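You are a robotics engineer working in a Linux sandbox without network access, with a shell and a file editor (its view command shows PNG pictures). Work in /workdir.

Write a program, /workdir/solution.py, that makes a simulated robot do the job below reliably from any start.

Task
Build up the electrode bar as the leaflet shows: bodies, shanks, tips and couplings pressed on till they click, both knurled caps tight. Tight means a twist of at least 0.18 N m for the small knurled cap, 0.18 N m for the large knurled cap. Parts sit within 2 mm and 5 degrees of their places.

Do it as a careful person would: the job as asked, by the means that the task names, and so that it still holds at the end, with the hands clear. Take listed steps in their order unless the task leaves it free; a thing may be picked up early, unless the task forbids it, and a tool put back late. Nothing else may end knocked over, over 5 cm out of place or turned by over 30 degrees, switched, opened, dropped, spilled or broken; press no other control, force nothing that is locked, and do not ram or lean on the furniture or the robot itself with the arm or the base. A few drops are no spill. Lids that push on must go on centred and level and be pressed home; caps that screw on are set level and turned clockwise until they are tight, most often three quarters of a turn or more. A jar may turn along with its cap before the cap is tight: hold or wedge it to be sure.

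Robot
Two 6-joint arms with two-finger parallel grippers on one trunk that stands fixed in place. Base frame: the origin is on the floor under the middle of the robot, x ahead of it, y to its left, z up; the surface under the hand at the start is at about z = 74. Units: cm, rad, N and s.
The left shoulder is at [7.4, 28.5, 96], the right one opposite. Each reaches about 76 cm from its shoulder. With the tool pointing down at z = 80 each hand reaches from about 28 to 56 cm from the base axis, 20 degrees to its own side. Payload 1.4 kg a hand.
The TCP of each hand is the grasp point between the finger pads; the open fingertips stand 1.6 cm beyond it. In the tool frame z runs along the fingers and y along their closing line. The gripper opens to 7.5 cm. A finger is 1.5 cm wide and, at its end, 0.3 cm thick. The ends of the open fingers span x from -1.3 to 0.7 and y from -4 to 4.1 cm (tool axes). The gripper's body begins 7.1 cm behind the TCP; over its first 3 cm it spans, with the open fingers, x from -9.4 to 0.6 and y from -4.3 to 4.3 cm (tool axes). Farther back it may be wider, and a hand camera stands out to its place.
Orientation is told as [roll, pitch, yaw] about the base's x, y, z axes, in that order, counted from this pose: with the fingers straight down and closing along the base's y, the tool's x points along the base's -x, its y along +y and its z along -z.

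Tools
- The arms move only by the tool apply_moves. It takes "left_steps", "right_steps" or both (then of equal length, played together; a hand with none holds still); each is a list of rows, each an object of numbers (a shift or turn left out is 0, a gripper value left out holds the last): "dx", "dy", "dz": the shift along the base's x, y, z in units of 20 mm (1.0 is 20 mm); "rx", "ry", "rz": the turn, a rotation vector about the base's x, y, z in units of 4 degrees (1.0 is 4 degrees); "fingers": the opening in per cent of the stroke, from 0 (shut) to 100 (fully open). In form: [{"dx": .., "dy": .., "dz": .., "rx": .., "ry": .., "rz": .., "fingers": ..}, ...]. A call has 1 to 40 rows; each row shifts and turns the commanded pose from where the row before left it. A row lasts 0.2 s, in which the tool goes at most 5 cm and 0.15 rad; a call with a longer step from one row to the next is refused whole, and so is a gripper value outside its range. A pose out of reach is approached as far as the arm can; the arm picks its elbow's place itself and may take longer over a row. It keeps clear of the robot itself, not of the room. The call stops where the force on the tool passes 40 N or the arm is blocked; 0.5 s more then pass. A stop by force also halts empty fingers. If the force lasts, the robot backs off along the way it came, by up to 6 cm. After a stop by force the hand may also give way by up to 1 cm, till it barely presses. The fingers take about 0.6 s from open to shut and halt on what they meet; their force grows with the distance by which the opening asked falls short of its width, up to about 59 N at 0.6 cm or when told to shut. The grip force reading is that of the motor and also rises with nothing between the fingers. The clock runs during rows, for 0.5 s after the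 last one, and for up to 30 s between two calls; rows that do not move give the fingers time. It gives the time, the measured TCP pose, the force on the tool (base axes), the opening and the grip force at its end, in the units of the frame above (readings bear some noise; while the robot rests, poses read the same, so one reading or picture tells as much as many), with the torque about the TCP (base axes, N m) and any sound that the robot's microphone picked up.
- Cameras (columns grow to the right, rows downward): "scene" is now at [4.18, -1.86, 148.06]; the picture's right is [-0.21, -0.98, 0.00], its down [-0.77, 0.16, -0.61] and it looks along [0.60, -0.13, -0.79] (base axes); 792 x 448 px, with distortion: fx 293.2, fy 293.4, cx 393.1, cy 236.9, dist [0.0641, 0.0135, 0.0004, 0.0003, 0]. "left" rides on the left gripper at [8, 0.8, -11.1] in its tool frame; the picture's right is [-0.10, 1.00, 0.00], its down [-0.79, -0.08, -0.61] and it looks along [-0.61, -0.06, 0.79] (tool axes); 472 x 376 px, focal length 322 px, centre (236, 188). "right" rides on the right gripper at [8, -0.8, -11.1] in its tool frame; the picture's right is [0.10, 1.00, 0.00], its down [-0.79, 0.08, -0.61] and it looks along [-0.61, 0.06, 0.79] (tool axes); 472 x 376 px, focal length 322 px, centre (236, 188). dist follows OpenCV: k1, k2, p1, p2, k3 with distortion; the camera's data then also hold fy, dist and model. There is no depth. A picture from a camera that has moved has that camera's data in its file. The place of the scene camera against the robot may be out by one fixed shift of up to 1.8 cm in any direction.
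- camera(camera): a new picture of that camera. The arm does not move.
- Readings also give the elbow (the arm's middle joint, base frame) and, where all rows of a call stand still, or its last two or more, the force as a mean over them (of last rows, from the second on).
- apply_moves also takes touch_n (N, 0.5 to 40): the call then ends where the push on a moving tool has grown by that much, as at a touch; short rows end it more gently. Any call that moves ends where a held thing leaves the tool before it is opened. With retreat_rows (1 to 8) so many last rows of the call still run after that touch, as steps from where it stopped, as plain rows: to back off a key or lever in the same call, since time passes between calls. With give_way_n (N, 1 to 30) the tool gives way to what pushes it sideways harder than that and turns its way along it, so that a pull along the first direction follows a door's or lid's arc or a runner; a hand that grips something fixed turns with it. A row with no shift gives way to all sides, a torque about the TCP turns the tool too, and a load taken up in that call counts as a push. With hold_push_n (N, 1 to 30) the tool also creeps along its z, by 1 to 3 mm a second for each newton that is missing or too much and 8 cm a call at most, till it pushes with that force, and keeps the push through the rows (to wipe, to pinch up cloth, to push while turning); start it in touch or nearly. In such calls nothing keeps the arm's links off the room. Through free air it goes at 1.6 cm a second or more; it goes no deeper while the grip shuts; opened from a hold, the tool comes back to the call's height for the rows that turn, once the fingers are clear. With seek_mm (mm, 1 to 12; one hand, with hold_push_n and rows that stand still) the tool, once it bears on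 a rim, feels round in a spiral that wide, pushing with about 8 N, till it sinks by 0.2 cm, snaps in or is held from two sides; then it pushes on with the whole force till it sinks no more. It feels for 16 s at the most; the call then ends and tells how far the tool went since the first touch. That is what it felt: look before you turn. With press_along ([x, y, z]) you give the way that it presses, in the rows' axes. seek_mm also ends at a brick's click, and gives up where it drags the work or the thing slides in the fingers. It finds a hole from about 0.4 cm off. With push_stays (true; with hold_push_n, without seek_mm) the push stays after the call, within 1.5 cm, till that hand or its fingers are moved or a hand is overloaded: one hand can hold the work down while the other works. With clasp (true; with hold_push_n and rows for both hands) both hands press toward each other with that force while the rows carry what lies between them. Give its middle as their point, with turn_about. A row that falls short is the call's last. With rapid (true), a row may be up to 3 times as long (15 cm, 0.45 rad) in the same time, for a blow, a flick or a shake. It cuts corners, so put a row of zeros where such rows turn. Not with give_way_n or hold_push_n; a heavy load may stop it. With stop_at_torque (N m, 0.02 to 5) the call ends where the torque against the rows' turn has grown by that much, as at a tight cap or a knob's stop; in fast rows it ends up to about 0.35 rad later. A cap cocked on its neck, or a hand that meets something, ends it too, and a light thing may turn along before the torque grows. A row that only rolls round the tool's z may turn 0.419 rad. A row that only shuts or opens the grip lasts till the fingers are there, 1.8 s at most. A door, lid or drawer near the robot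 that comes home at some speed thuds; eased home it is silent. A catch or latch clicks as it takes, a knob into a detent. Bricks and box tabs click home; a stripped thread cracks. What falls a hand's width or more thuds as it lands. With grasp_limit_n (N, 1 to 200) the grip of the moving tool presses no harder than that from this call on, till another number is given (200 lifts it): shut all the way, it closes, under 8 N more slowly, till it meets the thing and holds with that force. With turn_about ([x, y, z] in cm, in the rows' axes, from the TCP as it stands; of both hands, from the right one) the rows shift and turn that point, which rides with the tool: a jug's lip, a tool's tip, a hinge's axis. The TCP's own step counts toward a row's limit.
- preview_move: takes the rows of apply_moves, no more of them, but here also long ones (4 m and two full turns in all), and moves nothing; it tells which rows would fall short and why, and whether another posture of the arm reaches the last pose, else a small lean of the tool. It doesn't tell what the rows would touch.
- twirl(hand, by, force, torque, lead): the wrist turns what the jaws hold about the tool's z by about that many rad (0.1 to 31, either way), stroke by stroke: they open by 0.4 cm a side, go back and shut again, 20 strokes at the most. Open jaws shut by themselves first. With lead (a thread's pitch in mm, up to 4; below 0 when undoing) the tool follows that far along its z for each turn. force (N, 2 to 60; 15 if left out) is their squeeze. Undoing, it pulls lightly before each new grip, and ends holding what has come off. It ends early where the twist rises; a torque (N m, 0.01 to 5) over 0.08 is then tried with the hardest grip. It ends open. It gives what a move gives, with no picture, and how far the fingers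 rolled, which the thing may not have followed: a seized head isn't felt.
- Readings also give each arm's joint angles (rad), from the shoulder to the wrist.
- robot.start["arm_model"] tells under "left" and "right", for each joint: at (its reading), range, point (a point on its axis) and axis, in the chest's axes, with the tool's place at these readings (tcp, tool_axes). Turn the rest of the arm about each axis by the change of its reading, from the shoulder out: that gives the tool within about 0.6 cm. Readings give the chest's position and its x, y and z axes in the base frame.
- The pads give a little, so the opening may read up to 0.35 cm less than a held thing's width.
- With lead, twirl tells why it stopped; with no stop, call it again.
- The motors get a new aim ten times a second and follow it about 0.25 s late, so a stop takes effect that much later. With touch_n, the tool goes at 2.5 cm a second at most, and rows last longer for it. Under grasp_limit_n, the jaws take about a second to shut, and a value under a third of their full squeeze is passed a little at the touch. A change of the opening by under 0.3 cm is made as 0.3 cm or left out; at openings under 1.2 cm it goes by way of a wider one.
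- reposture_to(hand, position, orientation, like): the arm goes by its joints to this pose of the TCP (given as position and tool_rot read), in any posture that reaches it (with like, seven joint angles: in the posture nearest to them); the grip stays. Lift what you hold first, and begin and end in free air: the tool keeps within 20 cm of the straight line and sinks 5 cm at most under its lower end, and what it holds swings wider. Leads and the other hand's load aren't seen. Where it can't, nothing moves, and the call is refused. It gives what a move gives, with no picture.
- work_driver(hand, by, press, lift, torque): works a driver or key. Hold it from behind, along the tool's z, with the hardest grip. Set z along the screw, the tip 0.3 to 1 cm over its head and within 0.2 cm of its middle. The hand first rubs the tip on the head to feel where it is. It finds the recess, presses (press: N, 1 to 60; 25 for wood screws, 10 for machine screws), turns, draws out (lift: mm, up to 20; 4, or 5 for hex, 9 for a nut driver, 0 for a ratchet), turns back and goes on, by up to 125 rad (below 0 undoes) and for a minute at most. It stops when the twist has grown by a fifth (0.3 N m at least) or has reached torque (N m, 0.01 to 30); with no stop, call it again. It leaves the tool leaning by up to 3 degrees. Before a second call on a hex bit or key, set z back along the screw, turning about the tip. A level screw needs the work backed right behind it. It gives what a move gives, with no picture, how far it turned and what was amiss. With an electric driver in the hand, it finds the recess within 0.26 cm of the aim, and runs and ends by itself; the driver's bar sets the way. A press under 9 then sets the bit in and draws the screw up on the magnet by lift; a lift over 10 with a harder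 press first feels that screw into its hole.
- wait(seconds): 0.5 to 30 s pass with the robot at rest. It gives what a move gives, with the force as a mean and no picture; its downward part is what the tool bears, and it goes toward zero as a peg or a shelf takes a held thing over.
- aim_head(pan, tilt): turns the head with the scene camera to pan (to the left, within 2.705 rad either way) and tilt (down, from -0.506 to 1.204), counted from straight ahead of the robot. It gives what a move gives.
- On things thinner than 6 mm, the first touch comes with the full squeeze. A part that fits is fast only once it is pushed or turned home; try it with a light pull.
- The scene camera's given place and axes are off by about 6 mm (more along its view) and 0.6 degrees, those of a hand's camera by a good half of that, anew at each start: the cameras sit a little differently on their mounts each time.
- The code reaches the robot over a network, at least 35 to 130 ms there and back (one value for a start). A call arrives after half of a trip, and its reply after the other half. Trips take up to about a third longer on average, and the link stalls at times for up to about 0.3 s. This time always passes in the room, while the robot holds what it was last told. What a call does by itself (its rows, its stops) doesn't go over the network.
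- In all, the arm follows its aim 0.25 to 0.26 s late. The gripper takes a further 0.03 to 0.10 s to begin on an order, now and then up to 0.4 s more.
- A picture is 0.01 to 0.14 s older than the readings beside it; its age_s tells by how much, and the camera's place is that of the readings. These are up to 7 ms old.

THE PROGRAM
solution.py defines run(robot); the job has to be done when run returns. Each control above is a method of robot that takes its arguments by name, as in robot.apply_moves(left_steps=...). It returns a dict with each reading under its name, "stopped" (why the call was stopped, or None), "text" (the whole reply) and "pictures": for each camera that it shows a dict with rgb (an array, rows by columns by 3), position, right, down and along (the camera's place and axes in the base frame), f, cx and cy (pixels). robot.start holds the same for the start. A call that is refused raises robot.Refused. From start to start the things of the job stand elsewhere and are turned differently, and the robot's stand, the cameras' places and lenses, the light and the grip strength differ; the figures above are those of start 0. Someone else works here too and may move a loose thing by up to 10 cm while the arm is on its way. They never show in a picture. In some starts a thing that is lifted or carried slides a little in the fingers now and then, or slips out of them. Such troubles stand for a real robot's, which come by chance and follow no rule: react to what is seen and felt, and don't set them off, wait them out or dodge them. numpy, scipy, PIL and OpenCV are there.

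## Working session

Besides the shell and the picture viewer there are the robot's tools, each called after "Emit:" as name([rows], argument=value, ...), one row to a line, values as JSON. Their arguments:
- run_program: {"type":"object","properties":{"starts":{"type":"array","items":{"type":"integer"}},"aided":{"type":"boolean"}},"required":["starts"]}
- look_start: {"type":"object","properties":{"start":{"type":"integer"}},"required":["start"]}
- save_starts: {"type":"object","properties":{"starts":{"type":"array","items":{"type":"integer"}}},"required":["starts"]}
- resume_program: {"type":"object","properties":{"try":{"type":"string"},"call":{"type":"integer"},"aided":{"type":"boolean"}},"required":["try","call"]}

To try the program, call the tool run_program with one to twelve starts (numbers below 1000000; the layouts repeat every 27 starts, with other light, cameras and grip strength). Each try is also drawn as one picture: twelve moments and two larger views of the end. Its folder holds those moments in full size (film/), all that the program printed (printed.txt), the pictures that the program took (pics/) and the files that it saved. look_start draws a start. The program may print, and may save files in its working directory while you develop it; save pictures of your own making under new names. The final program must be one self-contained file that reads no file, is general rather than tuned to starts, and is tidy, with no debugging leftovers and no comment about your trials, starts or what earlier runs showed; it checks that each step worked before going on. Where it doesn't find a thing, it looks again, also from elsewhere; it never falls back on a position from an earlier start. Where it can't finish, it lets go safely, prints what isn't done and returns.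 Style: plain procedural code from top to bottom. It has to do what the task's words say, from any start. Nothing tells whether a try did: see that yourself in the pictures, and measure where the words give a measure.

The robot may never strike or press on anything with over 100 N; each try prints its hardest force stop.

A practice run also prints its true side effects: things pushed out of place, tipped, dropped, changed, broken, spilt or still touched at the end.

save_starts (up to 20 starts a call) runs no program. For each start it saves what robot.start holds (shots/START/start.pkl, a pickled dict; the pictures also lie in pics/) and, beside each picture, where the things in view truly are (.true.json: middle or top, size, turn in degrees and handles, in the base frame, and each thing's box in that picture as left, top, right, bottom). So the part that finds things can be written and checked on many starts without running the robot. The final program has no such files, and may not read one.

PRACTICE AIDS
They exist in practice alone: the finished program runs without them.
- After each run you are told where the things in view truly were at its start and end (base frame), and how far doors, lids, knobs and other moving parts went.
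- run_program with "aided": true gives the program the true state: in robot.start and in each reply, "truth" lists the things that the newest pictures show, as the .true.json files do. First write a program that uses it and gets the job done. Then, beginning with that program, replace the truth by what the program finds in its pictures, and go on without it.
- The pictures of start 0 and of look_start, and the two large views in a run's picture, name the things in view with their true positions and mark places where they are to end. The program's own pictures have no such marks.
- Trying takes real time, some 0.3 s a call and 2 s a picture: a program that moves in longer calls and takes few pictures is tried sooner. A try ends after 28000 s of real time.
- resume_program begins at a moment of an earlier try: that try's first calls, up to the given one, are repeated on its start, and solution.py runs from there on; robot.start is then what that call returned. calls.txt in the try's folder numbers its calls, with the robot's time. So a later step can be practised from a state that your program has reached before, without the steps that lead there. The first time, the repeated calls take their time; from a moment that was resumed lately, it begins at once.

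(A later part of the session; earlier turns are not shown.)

```bash
cd /workdir && ls src && wc -l src/*.py && cat src/p3*.py
```

```text
p1_base.py
p2_cam.py
p3_things.py
p4_room.py
p5_plan.py
p6_look.py
p7_act.py
   265 src/p1_base.py
   420 src/p2_cam.py
   517 src/p3_things.py
   235 src/p4_room.py
   282 src/p5_plan.py
   196 src/p6_look.py
   531 src/p7_act.py
  2446 total


# ---------------------------------------------------------------------------------------------- things

def turned_shape(colour, *pieces, dip=0.0):
    """A turned part. Each piece is a convex run of (height, radius) from the end that goes in first. Lying, its top may dip."""
    angles = np.arange(20) * np.pi / 10
    ring = np.stack([np.cos(angles), np.sin(angles), 0 * angles], -1) * 1.008
    radius = max(r for piece in pieces for _, r in piece)
    length = max(z for piece in pieces for z, _ in piece)
    yaws = np.radians(np.arange(0, 360, 15))
    lying = [(about(2, yaw) @ about(1, np.pi / 2 + dip), radius - dip / 3) for yaw in yaws]
    return dict(colour=colour, radius=radius, length=length, middle=np.array([0, 0, length / 2]), extent=length,
                pieces=[np.vstack([ring * r + z * UP for z, r in piece]) for piece in pieces],
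                drums=np.array([(piece[0][0], piece[-1][0], max(r for _, r in piece)) for piece in pieces]),
                rests=[(np.eye(3), length / 2)] + lying)


def block_shape(colour, size, tilt, yaws):
    half = np.array(size) / 2
    corners = box_corners(-half, half)
    height = -(corners @ about(1, tilt).T)[:, 2].min()
    return dict(colour=colour, half=half, middle=np.zeros(3), extent=max(size), pieces=[corners],
                rests=[(about(2, yaw) @ about(1, tilt), height) for yaw in np.radians(yaws)])


def drum(low, high, radius):
    return [(low, radius - 0.05), (low + 0.05, radius), (high - 0.05, radius), (high, radius - 0.05)]


def body(r):
    return turned_shape('copper', drum(0, 1.6, 0.78), drum(1.6, 3.58, r), drum(3.58, 4.36, r - 0.35))


def pin(r):
    collar, point = [(1.6, r + 0.35), (1.84, r + 0.35)], [(1.84, r), (3.5, r), (4.17, 0.35 * r)]
    return turned_shape('ceramic', drum(0, 1.6, r), collar, point, dip=0.24)


def cap(r):
    return turned_shape('copper', [(0, r), (2.55, r), (2.8, r - 0.2)])


def shank(length):
    return turned_shape('copper', drum(0, 1.6, 0.78), drum(1.6, length - 1.05, 1.07), drum(length - 1.05, length, 0.7))


def coupling(colour):
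    sleeve = [(1.35, 0.9), (1.43, 0.98), (3.4, 0.98), (3.55, 0.83)]
    barb = [(3.98, 0.5), (4.03, 0.55), (4.64, 0.55), (4.74, 0.45)]
    return turned_shape(colour, drum(0, 1.35, 0.5), sleeve, drum(3.55, 3.98, 0.51), barb)


TIP = turned_shape('copper', [(0, 0.97), (1.6, 0.97), (1.85, 0.9), (2.14, 0.57), (2.28, 0.2)])
SHAPES = {'leaflet': block_shape('white', (0.3, 42.4, 30), 0.52, np.arange(-30, 31, 3)),
          'white holder': block_shape('white', (11.2, 12, 2.6), 0, np.arange(0, 180, 6)),
          'black holder': block_shape('dark', (10.4, 17, 2.8), 0, np.arange(0, 180, 6)),
          'small body': body(1.28), 'large body': body(1.67),
          'small bush': turned_shape('yellow', drum(0, 2.8, 0.68)), 'large bush': turned_shape('yellow', drum(0, 2.8, 0.88)),
          'small pin': pin(0.295), 'large pin': pin(0.49), 'small cap': cap(1.27), 'large cap': cap(1.67),
          'long tube': turned_shape('beige', drum(0, 7.8, 0.35)), 'short tube': turned_shape('beige', drum(0, 5.8, 0.35)),
          'long shank': shank(7.56), 'short shank': shank(5.56), 'first tip': TIP, 'second tip': TIP,
          'blue coupling': coupling('blue'), 'red coupling': coupling('red')}
HOLDERS = ('white holder', 'black holder')
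FURNITURE = ('leaflet', *HOLDERS)
TUBE_HOLES = {'long tube': (-2.8, -6.0), 'short tube': (-2.8, 0.0)}
TUBE_FOOT, HOLDER_TOP = 0.6, 2.8

# The leaflet's order. For each part: its hole, the height of its foot on the bar, how far above
# that it meets what it goes into or over, and how it is fastened.
STEPS = {'small body': ('SMALL', 2.6, (1.6,), 'press'), 'large body': ('LARGE', 2.6, (1.6,), 'press'),
         'small bush': ('SMALL', 5.2, (1.8,), None), 'large bush': ('LARGE', 5.2, (1.8,), None),
         'small pin': ('SMALL', 6.4, (1.6,), None), 'large pin': ('LARGE', 6.4, (1.6,), None),
         'small cap': ('SMALL', 6.7, (3.9, 1.6), 'screw'), 'large cap': ('LARGE', 6.7, (3.9, 1.6), 'screw'),
         'long tube': ('LONG', 1.3, (2.9, 1.3), None), 'short tube': ('SHORT', 1.3, (2.9, 1.3), None),
         'long shank': ('LONG', 2.6, (6.5, 1.6), 'press'), 'short shank': ('SHORT', 2.6, (4.5, 1.6), 'press'),
         'first tip': ('LONG', 9.2, (0.98,), 'press'), 'second tip': ('SHORT', 7.2, (0.98,), 'press'),
         'blue coupling': ('IN', 2.85, (1.35,), 'press'), 'red coupling': ('OUT', 2.85, (1.35,), 'press')}

THINGS = {}     # for each thing: its shape, its pose and its state (lost, loose, held, set, stuck or mounted)


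def holder_of(thing):
    return next((hand for hand, arm in ARM.items() if arm['held'] == thing['name']), None)


def middle_of(thing):
    return thing['pos'] + thing['rot'] @ thing['middle']


def placed(thing, middle, rot, sunk=0.0):
    """A copy of the thing at another pose. So much of its lower end is sunk out of sight."""
    return dict(thing, pos=middle - rot @ thing['middle'], rot=rot, sunk=sunk)


def end_for_end(thing):
    return placed(thing, middle_of(thing), thing['rot'] @ about(0, np.pi))


def pieces_of(thing):
    floor = [-np.inf, -np.inf, thing['sunk'] or -np.inf]
    return [thing['pos'] + np.maximum(piece, floor) @ thing['rot'].T for piece in thing['pieces']]


def stands(thing):
    """Whether the thing is one that stands on the bench rather than lies."""
    return not thing['name'].endswith(('body', 'tube', 'shank', 'coupling'))


def weight_of(thing):
    low, high, radius = thing['drums'].T
    return np.pi * radius ** 2 @ (high - low) * (0.065 if thing['colour'] == 'copper' else 0.02)


def seat_of(name, bar=None):
    """A copy of the part at its place on the bar."""
    hole, height, entries, _ = STEPS[name]
    pos, rot = compose(bar or WORLD['bar'], np.array([0, HOLES[hole][0], height]), np.eye(3))
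    sunk = entries[0] if name.endswith(('bush', 'pin')) else max(BAR_TOP - height, 0.0)
    return dict(THINGS[name], pos=pos, rot=rot, sunk=sunk, entries=entries)


def bar_pieces():
    pos, rot = WORLD['bar']
    return [pos + box_corners((*-half, 0), (*half, top)) @ rot.T for half, top in ((BAR_HALF, BAR_TOP), (PLATE_HALF, PLATE_TOP))]


def evidence(view, colour):
    """For each pixel, from -1 to 1: has it this colour? Colours are judged against the bench's."""
    if 'colours' not in view:
        log = np.log(view['image'] + 10)
        tones = np.stack([log[..., 0] - log[..., 1], log[..., 2] - log[..., 1], log[..., 1]], -1)
        grey = np.median(tones[arm_mask(view) > 0], axis=0)
        bench = (tones[..., 0] < grey[0] - 0.14) & (np.abs(tones[..., 1] - grey[1]) < 0.16) & (tones[..., 2] > 4.1)
        u, v, light = np.moveaxis(tones - (np.median(tones[bench], axis=0) if bench.sum() > 2000 else [-0.24, 0, 4.85]), -1, 0)
        size, hue = np.hypot(u, v), np.degrees(np.arctan2(v, u))

        def tint(low, high, least):
            return np.minimum(np.minimum(hue - low, high - hue) / 5, (size - least) / 0.12)

        neutral = (0.2 - np.hypot(np.maximum(u - 0.25, 0), v)) / 0.08
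        olive = np.minimum(tint(-66, -30, 0.18), (0.7 - size) / 0.1)
        brass = np.minimum(tint(-75, -25, 0.33), 0.4)
        white = np.minimum(neutral, np.minimum((u - 0.12) / 0.06, (light + 0.2) / 0.25))
        pale = np.where(np.minimum(neutral, u - 0.12) > 0, light, -1.0).astype(np.float32)
        narrow = pale - cv2.morphologyEx(pale, cv2.MORPH_OPEN, np.ones((29, 29), np.uint8))
        dark = np.minimum(neutral, np.minimum((2.5 * u - light - 0.65) / 0.2, (-0.12 - light) / 0.12))
        thin = cv2.morphologyEx(light.astype(np.float32), cv2.MORPH_BLACKHAT, disc(8))
        thin = np.minimum(neutral + 0.5, (thin - np.maximum(0.4 * cv2.dilate(thin, np.ones((5, 5))), 0.2)) / 0.15)
        holders = [pieces_of(THINGS[name]) * (THINGS[name]['state'] != 'lost') for name in HOLDERS]
        on_white, on_dark = (grown(paint(np.zeros(u.shape, np.uint8), view, pieces), 3)
                             for pieces in (holders[0], holders[1] + bar_pieces()))
        dim = np.where(on_white, -0.4 - light, 0.3 - light) / 0.12
        slate = np.min([neutral, (u - 0.11) / 0.06, dim], axis=0).astype(np.float32)
        wide = cv2.dilate(cv2.erode(np.where(on_dark, -1, slate), np.ones((25, 25))), np.ones((49, 49)))
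        colours = dict(
            ceramic=np.where(on_dark, thin, np.minimum(np.maximum(thin, dark), dim)),
            slate=np.where(on_dark, thin, np.minimum(slate, -wide)),
            beige=np.minimum(np.minimum(neutral, (u - 0.12) / 0.06), np.minimum((narrow - 0.2) / 0.15, (light + 0.6) / 0.25)),
            copper=np.max([tint(-54, -14, 0.36), olive, np.minimum(white, np.minimum((light - 0.4) / 0.1, 0.4))], axis=0),
            yellow=tint(-90, -54, 0.36), red=np.maximum(tint(-18, 12, 0.6), brass), blue=np.maximum(tint(70, 140, 0.22), brass),
            dark=dark, white=white,
            bench=np.min([0.14 - u, 0.14 - np.abs(v), light + 1.0], axis=0) / 0.05)
        view['colours'] = {name: np.rint(100 * np.clip(image, -1, 1)).astype(np.int8) for name, image in colours.items()}
    return view['colours'][colour] / np.float32(100)


def colour_of(thing):
    """A lying pin is told from its own deep shadow by its hue alone."""
    return 'slate' if thing['colour'] == 'ceramic' and abs(thing['rot'][2, 2]) < 0.5 else thing['colour']


def block_boxes():
    """The bar and the holders: each one's pose, and its lowest and highest corner."""
    holders = [(box['pos'], box['rot'], -box['half'], box['half']) for box in map(THINGS.get, HOLDERS) if box['state'] != 'lost']
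    return [(*WORLD['bar'], np.r_[-BAR_HALF, 0], np.r_[BAR_HALF, BAR_TOP]), *holders]


def behind_blocks(points, eye):
    """Which points the bar or a holder hides."""
    hidden = [hidden_by_box((points - pos) @ rot, (eye - pos) @ rot, low, high) for pos, rot, low, high in block_boxes()]
    return np.any(hidden, axis=0)


def ground_under(point):
    """The height of the bench, or of the block that stands there."""
    tops = [(high - low)[2] for pos, rot, low, high in block_boxes() if np.all(np.abs((point - pos) @ rot)[:2] < high[:2])]
    return TABLE + max(tops, default=0.0)


def clutter(view, thing):
    """The pixels where the thing can't be told from what else is known, and those where parts or blocks may hide it."""
    alike, parts, blocks = arm_mask(view), *np.zeros((2, *view['image'].shape[:2]), np.uint8)
    bar, plate = bar_pieces()
    paint(alike if thing['colour'] == 'copper' else blocks, view, [bar])
    if thing['colour'] == 'dark':
        alike |= paint(np.zeros_like(blocks), view, [plate]) & ~blocks
    colours = [thing['colour'], 'white'] if thing['colour'] in ('dark', 'beige') else [thing['colour']]
    for known in THINGS.values():
        if known['name'] != thing['name'] and known['state'] != 'lost':
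            same = known['colour'] in colours or known['name'] == 'leaflet'
            paint(alike if same else blocks if known['name'] in HOLDERS else parts, view, pieces_of(known))
    return grown(alike, 2), grown(parts, 1), grown(blocks, 1)


def outline(view, thing):
    """Points along the thing's outline in a picture, their pixels and their outward normals."""
    hulls = []
    for piece in pieces_of(thing):
        corners = piece[cv2.convexHull(project(view, piece).astype(np.float32), returnPoints=False).ravel()]
        pixels = project(view, corners)
        sides = np.roll(pixels, -1, 0) - pixels
        hulls.append((corners, pixels, unit(sides[:, ::-1] * [1, -1]), np.r_[0, np.cumsum(np.linalg.norm(sides, axis=1))]))
    spacing = max(2.0, sum(hull[3][-1] for hull in hulls) / 200)
    found = []
    for corners, _, normals, run in hulls:
        where = np.interp(np.arange(spacing / 2, run[-1], spacing), run, np.arange(len(run)))
        side = where.astype(int)
        points = corners[side] + (where % 1)[:, None] * (np.roll(corners, -1, 0) - corners)[side]
        pixels = project(view, points)
        beyond = pixels + 1.2 * normals[side]
        free = np.all([((beyond[:, None] - hull[1]) * hull[2]).sum(2).max(1) > 0 for hull in hulls], axis=0)
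        found.append((points[free], pixels[free], normals[side][free]))
    return [np.concatenate(column) for column in zip(*found)]


def refine(thing, view, prior, reaches=(0.6, 0.4, 0.25, 0.15, 0.15), mask=None):
    """Moves a copy of the thing till its outline fits. It gets the share of edges that agree, and that was in view."""
    thing, start = dict(thing, fit=0.0, seen=0.0), thing
    if not in_picture(view, middle_of(thing), thing['extent'] / 2):
        return thing
    image = 20 * evidence(view, colour_of(thing))[..., None]
    if mask is None:
        alike, parts, blocks = clutter(view, thing)
        low = thing['colour'] not in ('ceramic', 'beige') and middle_of(thing)[2] < TABLE + HOLDER_TOP
        mask = alike | parts | blocks if low else alike | parts
    grain = max(0.08, thing['extent'] / 60)
    for reach in reaches:
        middle = middle_of(thing)
        points, pixels, normals = outline(view, thing)
        seen = unmasked(mask, pixels) & ('half' in thing or ~behind_blocks(points, view['pos']))
        if seen.sum() < 8:
            return dict(start, fit=0.0, seen=0.0)
        scale = max(1.0, grain * view['f'] / np.linalg.norm(middle - view['pos']))
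        shifts, strengths = find_edges(image, pixels[seen], normals[seen], round(scale * reach / 0.08), -np.ones((seen.sum(), 1)))
        slopes = edge_slopes(view, points[seen], normals[seen], middle) / scale
        step, information, fit = robust_step(slopes, shifts / scale, strengths, reach / 0.08, prior, change_of(start, thing))
        thing = dict(changed(thing, step), fit=fit, seen=seen.mean(), information=information)
    return thing


def sharpen(thing, view, prior, start, mask, darker=0.0):
    """Fits a thing that is nearly right to the picture's plain edges, which are finer than those of its colour."""
    for reach in (4, 3, 2, 2):
        points, pixels, normals = outline(view, thing)
        seen = unmasked(mask, pixels) & ~behind_blocks(points, view['pos'])
        if seen.sum() < 8:
            return dict(thing, fit=0.0, seen=0.0)
        shifts, strengths = find_edges(view['image'], pixels[seen], normals[seen], reach, np.full((seen.sum(), 3), darker))
        slopes = edge_slopes(view, points[seen], normals[seen], middle_of(thing))
        step, information, fit = robust_step(slopes, shifts, strengths, reach, prior, change_of(start, thing))
        thing = dict(changed(thing, step), fit=fit, seen=seen.mean(), information=information)
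    return thing


def trace_pin(thing, view, prior):
    """Fits a lying pin. Its ends count most, as they alone tell which way round it lies."""
    rough = refine(thing, view, prior)
    if not rough['seen']:
        return rough
    mask, options = arm_mask(view), []
    for shift, darker in product((0, 0.35, -0.35, 0.7, -0.7), (1.0, 0.0)):
        guess = dict(rough, pos=rough['pos'] + shift * rough['rot'][:, 2] * [1, 1, 0])
        found = sharpen(guess, view, prior, thing, mask, darker)
        points, pixels, normals = outline(view, found)
        shifts, strengths = find_edges(view['image'], pixels, normals, 2, np.zeros((len(pixels), 3)))
        ends = np.abs((points - middle_of(found)) @ found['rot'][:, 2]) > 0.35 * thing['length']
        seen = unmasked(mask, pixels) & ~behind_blocks(points, view['pos'])
        agree = np.where(seen, (np.abs(shifts) < 0.9) * np.minimum(strengths / 8, 1), 0.4)
        options.append(dict(found, fit=np.average(agree, weights=1 + 2 * ends) * (found['seen'] > 0) - 0.06))
    return max(options, key=lambda option: option['fit'])


def change_of(thing, moved):
    return difference((middle_of(thing), thing['rot']), (middle_of(moved), moved['rot']))


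def changed(thing, step):
    return placed(thing, middle_of(thing) + step[:3], turn(step[3:]) @ thing['rot'], thing['sunk'])


def in_picture(view, point, radius=0.0):
    depth = (point - view['pos']) @ view['rot'][:, 2]
    return depth > 5 and (np.abs(project(view, point) - view['centre']) < view['centre'] + radius * view['f'] / depth).all()


def resting_prior(thing, height, aside=2.0):
    """How freely a thing at rest may differ from its guessed pose, given how well its height and its place are known."""
    tilt = 0.005 if thing['rot'][2, 2] > 0.8 and not thing['sunk'] else height / 4
    return spread(aside, aside, height, tilt, tilt, 0.15 * aside)


def weighed(view, thing):
    """The evidence for the thing, without what else is known."""
    alike, parts, blocks = clutter(view, thing)
    image = evidence(view, colour_of(thing))
    return np.where(parts | blocks, np.maximum(image, 0), image) * (alike == 0)


def in_reach(points, distance):
    x, y = points[..., 0], points[..., 1]
    return (x > 22) & (np.abs(y - WORLD['bar'][0][1]) < 53) & (np.hypot(x - 6, np.abs(y) - 30) < distance)


def seeds(view, image, thing, fallen):
    """The places on the bench where patches of the picture could be the thing. If it has fallen, it may be on a block."""
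    patches = cv2.morphologyEx((image > 0.45).astype(np.uint8), cv2.MORPH_CLOSE, np.ones((3, 3), np.uint8))
    _, labels, stats, _ = cv2.connectedComponentsWithStats(patches)
    depth = cv2.blur(patches.astype(np.float32), (2 * int(thing['extent']) + 3,) * 2)
    grounds = [TABLE] + [TABLE + (high - low)[2] for *_, low, high in block_boxes() if fallen]
    for label, ground in product(np.flatnonzero(stats[:, 4] > 12)[1:], grounds):
        rows, columns = np.nonzero(labels == label)
        weights = depth[rows, columns] ** 4
        place = at_height(view, np.array([columns @ weights, rows @ weights]) / weights.sum(), ground + thing['rests'][-1][1])
        area = stats[label, 4] * (np.linalg.norm(place - view['pos']) / view['f']) ** 2
        possible = in_reach(place, 90 if 'half' in thing else 74) and ground in (TABLE, ground_under(place))
        if possible and 0.03 < area / thing['extent'] ** 2 < 8:
            yield place, ground


def best_rests(thing, seed, ground, views, images):
    """The thing in those unlike resting poses near a seed in which it covers most evidence. That area is their merit."""
    cell = max(0.2, thing['extent'] / 30)
    shift, half = 14, int(0.65 * thing['extent'] / cell) + 6
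    grid = np.stack(np.meshgrid(*[np.arange(-half - shift, half + shift + 1) * cell] * 2, [0.0]), -1)[:, :, 0] + seed
    maps = []
    for view, image in zip(views, images):
        if in_picture(view, seed):
            pixels = project(view, grid)
            maps.append((view, sample(image, pixels) * unmasked(np.zeros(image.shape), pixels)))
    maps = sorted(maps, key=lambda pair: -np.abs(pair[1][half:-half, half:-half]).sum())[:3]
    options = [dict(thing, merit=0.0, fit=None)]
    for rot, height in thing['rests'][:13 if 'pin' in thing['name'] else None] if maps else ():
        usual = (rot[2, 2] > 0.8) == stands(thing) and 'tube' not in thing['name']
        if not (usual or thing['upset'] or 'pin' in thing['name']):
            continue
        guess, score = placed(thing, np.r_[seed[:2], ground + height], rot), 0
        for view, flat in maps:
            stencil, down = np.zeros((8 * half + 4,) * 2, np.uint8), view['pos'][2] - seed[2]
            for piece in pieces_of(guess):
                cast = view['pos'] + (piece - view['pos']) * down / np.maximum(view['pos'][2] - piece[:, 2:], 1) - seed
                corners = np.rint(32 * (cast[:, :2] / cell + half) + 12).astype(np.int32)
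                cv2.fillConvexPoly(stencil, cv2.convexHull(corners), 255, shift=3)
            stencil = cv2.resize(stencil, None, fx=0.25, fy=0.25, interpolation=cv2.INTER_AREA).astype(np.float32) / 255
            cover = cv2.matchTemplate(flat, stencil, cv2.TM_CCORR)
            cover = 0.9 * cv2.dilate(cover, np.ones((3, 3))) + 0.1 * cover
            score = score + cover * cell ** 2 * down / np.linalg.norm(view['pos'] - seed) / len(maps)
        score *= 1 if usual else 0.7
        row, column = np.unravel_index(np.argmax(score), score.shape)
        pos = guess['pos'] + cell * np.array([column - shift, row - shift, 0])
        options.append(dict(guess, merit=score[row, column], fit=None, pos=pos))
    best = []
    for option in sorted(options, key=lambda option: -option['merit']):
        alike = [np.linalg.norm(middle_of(option) - middle_of(other)) < 1.5
                 and abs(option['rot'][:, 2] @ other['rot'][:, 2]) > 0.8 for other in best]
        if not best or option['merit'] > 0.7 * best[0]['merit'] and not any(alike):
            best.append(option)
    return best[:4]


def facing(thing, view):
    """From 1 where the camera looks straight at a part's top, to -1 where it looks at its foot."""
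    return unit(view['pos'] - middle_of(thing)) @ thing['rot'][:, 2]


def wrong_end(thing, view):
    """Whether a picture shows a fallen cap's mouth, which is deep red inside, where its top should be, or the reverse."""
    if not (thing['upset'] and 'cap' in thing['name'] and abs(facing(thing, view)) > 0.65):
        return False
    top = facing(thing, view) > 0
    ring = carried(thing['pos'], thing['rot'], 0.55 * thing['pieces'][0][:20] + top * thing['length'] * UP)
    red, green, _ = np.log(sample(view['image'], project(view, ring)[None])[0] + 10).T
    return np.median(red - green) > 0.68 if top else np.median(red - green) < 0.55


def fuse(thing, views, fitter):
    """Fits a thing at rest in each picture, and weighs the results."""
    matrix, vector, fits = resting_prior(thing, thing['leeway']), np.zeros(6), [(0.0, 1e-3)]
    for view in views:
        found = fitter(thing, view, resting_prior(thing, min(thing['leeway'], 0.15)))
        fits.append((found['fit'] * (1 - 0.5 * wrong_end(found, view)), found['seen']))
        if found['fit'] > 0.45 and found['seen'] > 0.3:
            ray = np.r_[middle_of(found) - view['pos'], 0, 0, 0]
            noise = np.diag([(0.006 * np.linalg.norm(ray)) ** 2] * 3 + [0.01 ** 2] * 3) + np.outer(ray, ray) * 0.06 ** 2
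            weight = np.linalg.inv(np.linalg.inv(found['information'] + spread(9, 9, 9, 2, 2, 2)) + noise)
            matrix, vector = matrix + weight, vector + weight @ change_of(thing, found)
    fit, seen = np.transpose(fits)
    return dict(changed(thing, np.linalg.solve(matrix, vector)), fit=fit @ seen ** 2 / (seen @ seen), seen=seen.max())


def near_blocks(points):
    """Whether any of these points is over or beside the bar's plate or a holder."""
    areas = [(*WORLD['bar'], PLATE_HALF)] + [(box['pos'], box['rot'], box['half'][:2]) for box in map(THINGS.get, HOLDERS)]
    return any((np.abs(((points - pos) @ rot)[..., :2]) < half + 0.8).all(-1).any() for pos, rot, half in areas)


def on_each_level(thing):
    """The thing as it is and, if it is near a block, also on the bench and on the bar's plate."""
    along = thing['pos'] + np.outer(np.linspace(0, 2, 5), thing['rot'] @ thing['middle'])
    if 'half' in thing or thing['sunk'] or not near_blocks(along):
        return [dict(thing, leeway=0.05)]
    foot = np.vstack(pieces_of(thing))[:, 2].min() - TABLE
    lifts = [0.0] + [level - foot for level in (0, PLATE_TOP) if abs(level - foot) > 0.2]
    return [dict(thing, pos=thing['pos'] + lift * UP, leeway=0.3) for lift in lifts]


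def seesawed(thing):
    """A lying pin rests on its collar and its point. Beside a block the point may be propped up."""
    rises = (-0.24, 0.2) if near_blocks(np.vstack(pieces_of(thing))) else (-0.24,)
    axes = [unit(unit(thing['rot'][:, 2] * [1, 1, 0]) + rise * UP) for rise in rises]
    return [guess for axis in axes for guess in on_each_level(placed(thing, middle_of(thing), axis_frame(axis)))]


def settle(thing, views):
    """Refines a thing that was just found. It may stand or lie on a block, and lie either way round."""
    def best_of(guesses, fitter=refine):
        return max((fuse(guess, views, fitter) for guess in guesses), key=lambda guess: guess['fit'])

    found = dict(best_of(on_each_level(thing)), lead=1.0)
    has_ends = thing['colour'] in ('copper', 'ceramic', 'red', 'blue')
    if has_ends and abs(thing['rot'][2, 2]) < 0.5 or thing['upset'] and 'cap' in thing['name']:
        back = best_of([end_for_end(found)])
        if back['fit'] > found['fit']:
            found = max(found, best_of([end_for_end(back)]), key=lambda guess: guess['fit'])
        if colour_of(thing) == 'slate' and max(found['fit'], back['fit']) > 0.35:
            views = [view for view in views if in_picture(view, middle_of(found))]
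            views = sorted(views, key=lambda view: np.linalg.norm(view['pos'] - middle_of(found)))[:3]
            found, back = best_of(seesawed(found), trace_pin), best_of(seesawed(back), trace_pin)
        found = dict(back if back['fit'] > found['fit'] else found, lead=abs(back['fit'] - found['fit']))
    return found


def plain(thing):
    """Whether a thing that was fitted is likely to be there. A shadow beside another thing may pass for half a pin."""
    outside = middle_of(thing)[2] > ground_under(middle_of(thing)) or thing['name'] in HOLDERS
    return outside and thing['fit'] > 0.5 and thing['seen'] > (0.65 if 'pin' in thing['name'] else 0.4)


def in_holder(tubes):
    """The tubes in their holes of the black holder, which may stand either way round."""
    holder = THINGS['black holder']
    for tube, way in product(tubes, (1, -1) if holder['state'] != 'lost' else ()):
        foot = np.r_[holder['pos'][:2] + way * holder['rot'][:2, :2] @ TUBE_HOLES[tube['name']], TABLE + TUBE_FOOT]
        yield dict(tube, pos=foot, rot=np.eye(3), sunk=HOLDER_TOP - TUBE_FOOT, merit=50.0, fit=None)


def upright(pins, views):
    """The pins at the places where most pictures show a thin, dark upright."""
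    votes = weights = 0
    for view in views:
        image = cv2.dilate(weighed(view, dict(pins[0], rot=np.eye(3))), np.ones((3, 3)))
        for level in np.arange(0.9, 4.2, 0.6):
            places = bench_grid(TABLE + level, 0.3)
            vote = laid_out(view, image, places) * (np.linalg.norm(places - view['pos'], axis=-1) < 50)
            votes, weights = votes + vote, weights + np.abs(vote)
    votes = cv2.blur(votes / (weights + 6), (2, 2)) * in_reach(places, 74)
    ring = cv2.circle(np.zeros((11, 11), np.uint8), (5, 5), 5, 1)
    votes -= 0.7 * cv2.dilate(votes, ring)
    for _ in range(6):
        best = np.unravel_index(np.argmax(votes), votes.shape)
        for thing, foot in product(pins, (0, PLATE_TOP) if near_blocks(places[best]) else (0,)):
            yield dict(thing, pos=np.r_[places[best][:2], TABLE + foot], rot=np.eye(3), sunk=0.0, merit=5 * votes[best], fit=None)
        votes[np.linalg.norm(places - places[best], axis=-1) < 2] = -1


def add_guesses(guesses, lost, views, thorough):
    """Adds poses in which lost things of one colour are expected and, if thorough, those that patches of that colour suggest."""
    colour = lost[0]['colour']
    for guess in in_holder(lost) if colour == 'beige' else upright(lost, views) if colour == 'ceramic' else ():
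        guesses.setdefault((guess['name'], 0, *guess['pos']), guess)
    if not thorough:
        return
    images = [weighed(view, dict(lost[0], rot=lost[0]['rests'][-1][0])) for view in views]
    fallen = any(thing['upset'] for thing in lost)
    for place, ground in [seed for view, image in zip(views, images) for seed in seeds(view, image, lost[0], fallen)]:
        for thing in lost:
            if all(np.linalg.norm(place - key[2:]) > 1.8 for key in guesses if key[0] == thing['name']):
                for rank, guess in enumerate(best_rests(thing, place, ground, views, images)):
                    guesses[(thing['name'], rank, *place)] = guess


def best_guess(guesses, views):
    """Fits the guesses with most merit, till none that is left can beat the best. Gives that one, or None."""
    while guesses:
        key = max(guesses, key=lambda key: guesses[key]['merit'])
        if guesses[key]['merit'] <= 0.2:
            break
        if guesses[key]['fit'] is not None:
            return guesses[key]
        found = settle(guesses[key], views)
        misses = sum(np.linalg.norm(place - middle_of(found)) < 2.5 for place in found['misses'])
        guesses[key] = dict(found, merit=found['merit'] * found['fit'] ** 2 * 0.4 ** misses * plain(found))
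    return None


def search(names, views):
    """Looks for lost things in these pictures, the plainest first."""
    for colour, thorough in product(dict.fromkeys(THINGS[name]['colour'] for name in names), (False, True)):
        guesses = {}
        while lost := [THINGS[name] for name in names if THINGS[name]['state'] == 'lost' and THINGS[name]['colour'] == colour]:
            add_guesses(guesses, lost, views, thorough)
            found = best_guess(guesses, views)
            if not found or not thorough and found['fit'] < 0.7:
                break
            THINGS[found['name']].update(found, state='loose', examined=False)
            guesses = {key: guess for key, guess in guesses.items() if key[0] != found['name']
                       and np.linalg.norm(middle_of(guess) - middle_of(found)) > (guess['extent'] + found['extent']) / 2 + 1}
```

```bash
cd /workdir && cat src/p6*.py
```

```text
# ---------------------------------------------------------------------------------------------- looking round

def wake(robot):
    WORLD.update(robot=robot, lens={}, clicks=0, popped=False, failed=[], sweeps=0)
    for name, shape in SHAPES.items():
        THINGS[name] = dict(shape, name=name, state='lost', pos=np.zeros(3), rot=np.eye(3), sunk=0.0, closing=np.zeros(3),
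                            upset=False, examined=False, misses=[], misfits=0, presses=0, turned=0.0)
    for hand in SIDE:
        ARM[hand] = dict(offset=np.zeros(6), base=(np.zeros(3), np.eye(3)), mount=nominal_mount(hand), sightings=[],
                         calibrated=False, slack=np.zeros(6), trim=np.zeros(6), arrivals=20,
                         held=None, weight=0.0, bearing=np.zeros(3))
    note(robot.start)
    for hand, arm in ARM.items():
        arm['command'] = forward(hand, arm['q'])
        view = make_view(hand, robot.start['pictures'][hand])
        WORLD['lens'][hand] = dict(f=view['f'], centre=view['centre'], dist=None, size=view['image'].shape[:2])
        fit_mount(hand, [view])


def look(hand, points, distance, earlier=(), gap=0.0):
    """Takes a picture of these points with an empty hand."""
    park(OTHER[hand])
    for _ in range(4):
        station = viewpoint(hand, points, distance, earlier, gap)
        try:
            travel(hand, *station, gap)
        except Trouble:
            WORLD['failed'].append(WORLD['aim'])
            continue
        stay(hand, 1)
        return photograph(hand)
    raise Trouble(f"the {hand} hand can't get to a place to look from")


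def patch(middle, half):
    """Points on the bench round a place."""
    steps = np.linspace(-half, half, 5)
    return np.array([(middle[0] + x, middle[1] + y, TABLE + 1.5) for x in steps for y in steps])


def nearer_hand(point):
    return 'left' if point[1] > 0 else 'right'


def find_furniture(scene):
    """Finds the leaflet and the holders in a picture from the head."""
    place_view(scene)
    for name in FURNITURE:
        THINGS[name]['state'] = 'lost'
    for name in FURNITURE:
        search([name], [scene])
    map_bench()


def calibrate_hand(hand):
    """Looks at the bar from several sides to learn where the hand truly is. Gives the pictures."""
    arm, views = ARM[hand], []
    line = np.stack(np.meshgrid((-3, 3), np.linspace(-16, 16, 9), [BAR_TOP]), -1).reshape(-1, 3)
    for distance, gap in ((33, 7.5), (28, 1.4), (26, 3.5), (26, 1.4), (30, 1.4), (34, 1.4), (24, 2.5), (32, 2.5), (28, 2.5)):
        near = line[line[:, 1] * SIDE[hand] > (-20 if distance > 29 else -5)]
        views.append(look(hand, carried(*WORLD['bar'], near), distance, views, gap))
        fit_mount(hand, views)
        place_view(views[-1])
        sight_bar(views[-1], arm_mask(views[-1], 6))
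        calibrate()
        arm['calibrated'] = len(arm['sightings']) > 3
        if arm['calibrated']:
            return views
    raise Trouble(f"the {hand} hand can't be calibrated")


def shows(view, points):
    """Which of these points a picture shows well."""
    near = np.linalg.norm(points - view['pos'], axis=1) < 48
    return near & unmasked(framed(arm_mask(view, 10)), project(view, points)) & in_sight(points, view['pos'])


def sweep(hand, views):
    """Adds pictures till each free spot of the bench on this hand's side is in two of them."""
    x, y = np.meshgrid(np.arange(29, 77, 2.5), WORLD['bar'][0][1] + np.arange(-47.5, 46, 2.5))
    spots = np.stack([x, y, np.full(x.shape, TABLE + 1.2)], -1).reshape(-1, 3)
    spots = spots[(spots[:, 1] * SIDE[hand] > 0) & in_reach(spots, 72)]
    spots = spots[WORLD['heights'][(*heights_at(spots), 2)] < TABLE + 1]
    near = np.linalg.norm(spots[:, None] - spots, axis=2) < 13
    shown = [shows(view, spots) for view in views]
    need = 2.0 - sum(shown, np.zeros(len(spots)))
    for _ in range(12):
        wanted = near @ np.maximum(need, 0) ** 2
        if wanted.max() < 7:
            return
        chosen = near[wanted.argmax()] & (need > 0)
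        earlier = [view for view, seen in zip(views, shown) if seen[chosen].mean() > 0.5]
        views.append(look(hand, spots[chosen], (30, 25, 35)[WORLD['sweeps'] % 3], earlier))
        shown.append(shows(views[-1], spots))
        need -= np.maximum(shown[-1], 0.4 * chosen)


def review(view):
    """Loose things are lost where a picture shows the bare bench in their place, and nothing of their colour near it."""
    bare = (evidence(view, 'bench') > 0) & (arm_mask(view) == 0)
    for thing in THINGS.values():
        distance = np.linalg.norm(middle_of(thing) - view['pos'])
        if thing['state'] == 'loose' and thing['name'] != 'leaflet' and distance < 36 and in_picture(view, middle_of(thing), -2):
            area = paint(np.zeros(bare.shape, np.uint8), view, pieces_of(thing))
            left = (evidence(view, colour_of(thing)) > 0)[grown(area, int(view['f'] / distance)) > 0].sum()
            if bare[area > 0].mean() > 0.6 and left < 0.25 * area.sum():
                print('  review lost', thing['name'], off_truth(thing), snap(view, thing))  #D
                thing['state'] = 'lost'


def look_round():
    """Turns the head till it sees the bar. Gives that picture."""
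    for pan in (-0.1, -0.5, 0.3):
        note(WORLD['robot'].aim_head(pan=pan, tilt=0.98))
        scene = photograph('scene')
        if find_bar(scene):
            return scene
    raise Trouble('the bar is nowhere to be seen')


def survey():
    """Calibrates both hands and finds everything on the bench."""
    for hand in ('right', 'left'):
        must(play(hand, jointwise(hand, ARM[hand]['q'], readings_for(hand, *parking(hand)))))
    scene, views = look_round(), []
    find_furniture(scene)
    for hand in ARM:
        views += calibrate_hand(hand)
        for view in views:
            place_view(view)
        find_furniture(scene)
        sweep(hand, views)
    for name in FURNITURE:
        THINGS[name].update(settle(THINGS[name], views + [scene]))
    search(list(STEPS), views)
    found = [middle_of(thing)[:2] for thing in THINGS.values() if thing['state'] == 'loose' and thing['name'] != 'leaflet']
    WORLD['floor'] = ConvexHull(np.vstack(found + [bar_pieces()[1][:, :2]])).equations
    for thing, _ in product(map(THINGS.get, [*HOLDERS, *STEPS]), range(4)):
        with suppress(Trouble):
            if thing['state'] == 'lost' and WORLD['sweeps'] < 2:
                find_again(thing)
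            elif thing['state'] == 'loose' and thing['name'] in STEPS and thing['fit'] < 0.66 and not thing['examined']:
                examine(thing)
    map_bench()


def lost_things():
    return [name for name, thing in THINGS.items() if thing['state'] == 'lost' and name != 'leaflet']


def find_again(thing):
    """Looks for a lost thing where it was last, then round that place, then all over the bench."""
    last = middle_of(THINGS['black holder'] if 'tube' in thing['name'] and not thing['pos'].any() else thing)
    views = []
    map_bench()
    for half, distance in ((6, 22), (12, 32), (12, 28)) if last[0] > 20 else ():
        views.append(look(nearer_hand(last), patch(last, half), distance, views))
        review(views[-1])
        thing['upset'] |= len(views) == 3
        search(lost_things(), views)
        if thing['state'] != 'lost':
            return
    for hand in ARM:
        park(hand)
    find_furniture(photograph('scene'))
    WORLD['sweeps'] += 1
    for hand in (nearer_hand(last), OTHER[nearer_hand(last)]):
        sweep(hand, views)
        thing['upset'] |= WORLD['sweeps'] > 1
        search(lost_things(), views)
        if thing['state'] != 'lost':
            return
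    raise Trouble(f"the {thing['name']} is nowhere to be seen")


def examine(thing):
    """Takes close looks at a loose part, till it is plain how it lies. If it isn't there, it is lost."""
    views = []
    for _ in range(3):
        map_bench()
        points = np.vstack(pieces_of(thing))[::7]
        views.append(look(nearer_hand(points[0]), points + 0.3 * UP, 19, views))
        review(views[-1])
        found = settle(thing, views)
        print('  examine', fmt(middle_of(found)), 'fit %.2f seen %.2f lead %.2f' % (found['fit'], found['seen'], found['lead']), off_truth(found), snap(views[-1], found))  #D
        if plain(found):
            thing.update(found, state='loose', examined=True)
        simple = found['fit'] > 0.65 and (thing['sunk'] or not near_blocks(points))
        sure = found['lead'] > 0.1 and (len(views) > 1 or simple)
        if sure if plain(found) else found['fit'] <= 0.5 and found['seen'] > 0.4:
            break
    if not plain(found):
        thing.update(state='lost', misses=thing['misses'] + [middle_of(thing)])
    search(lost_things(), views)
```

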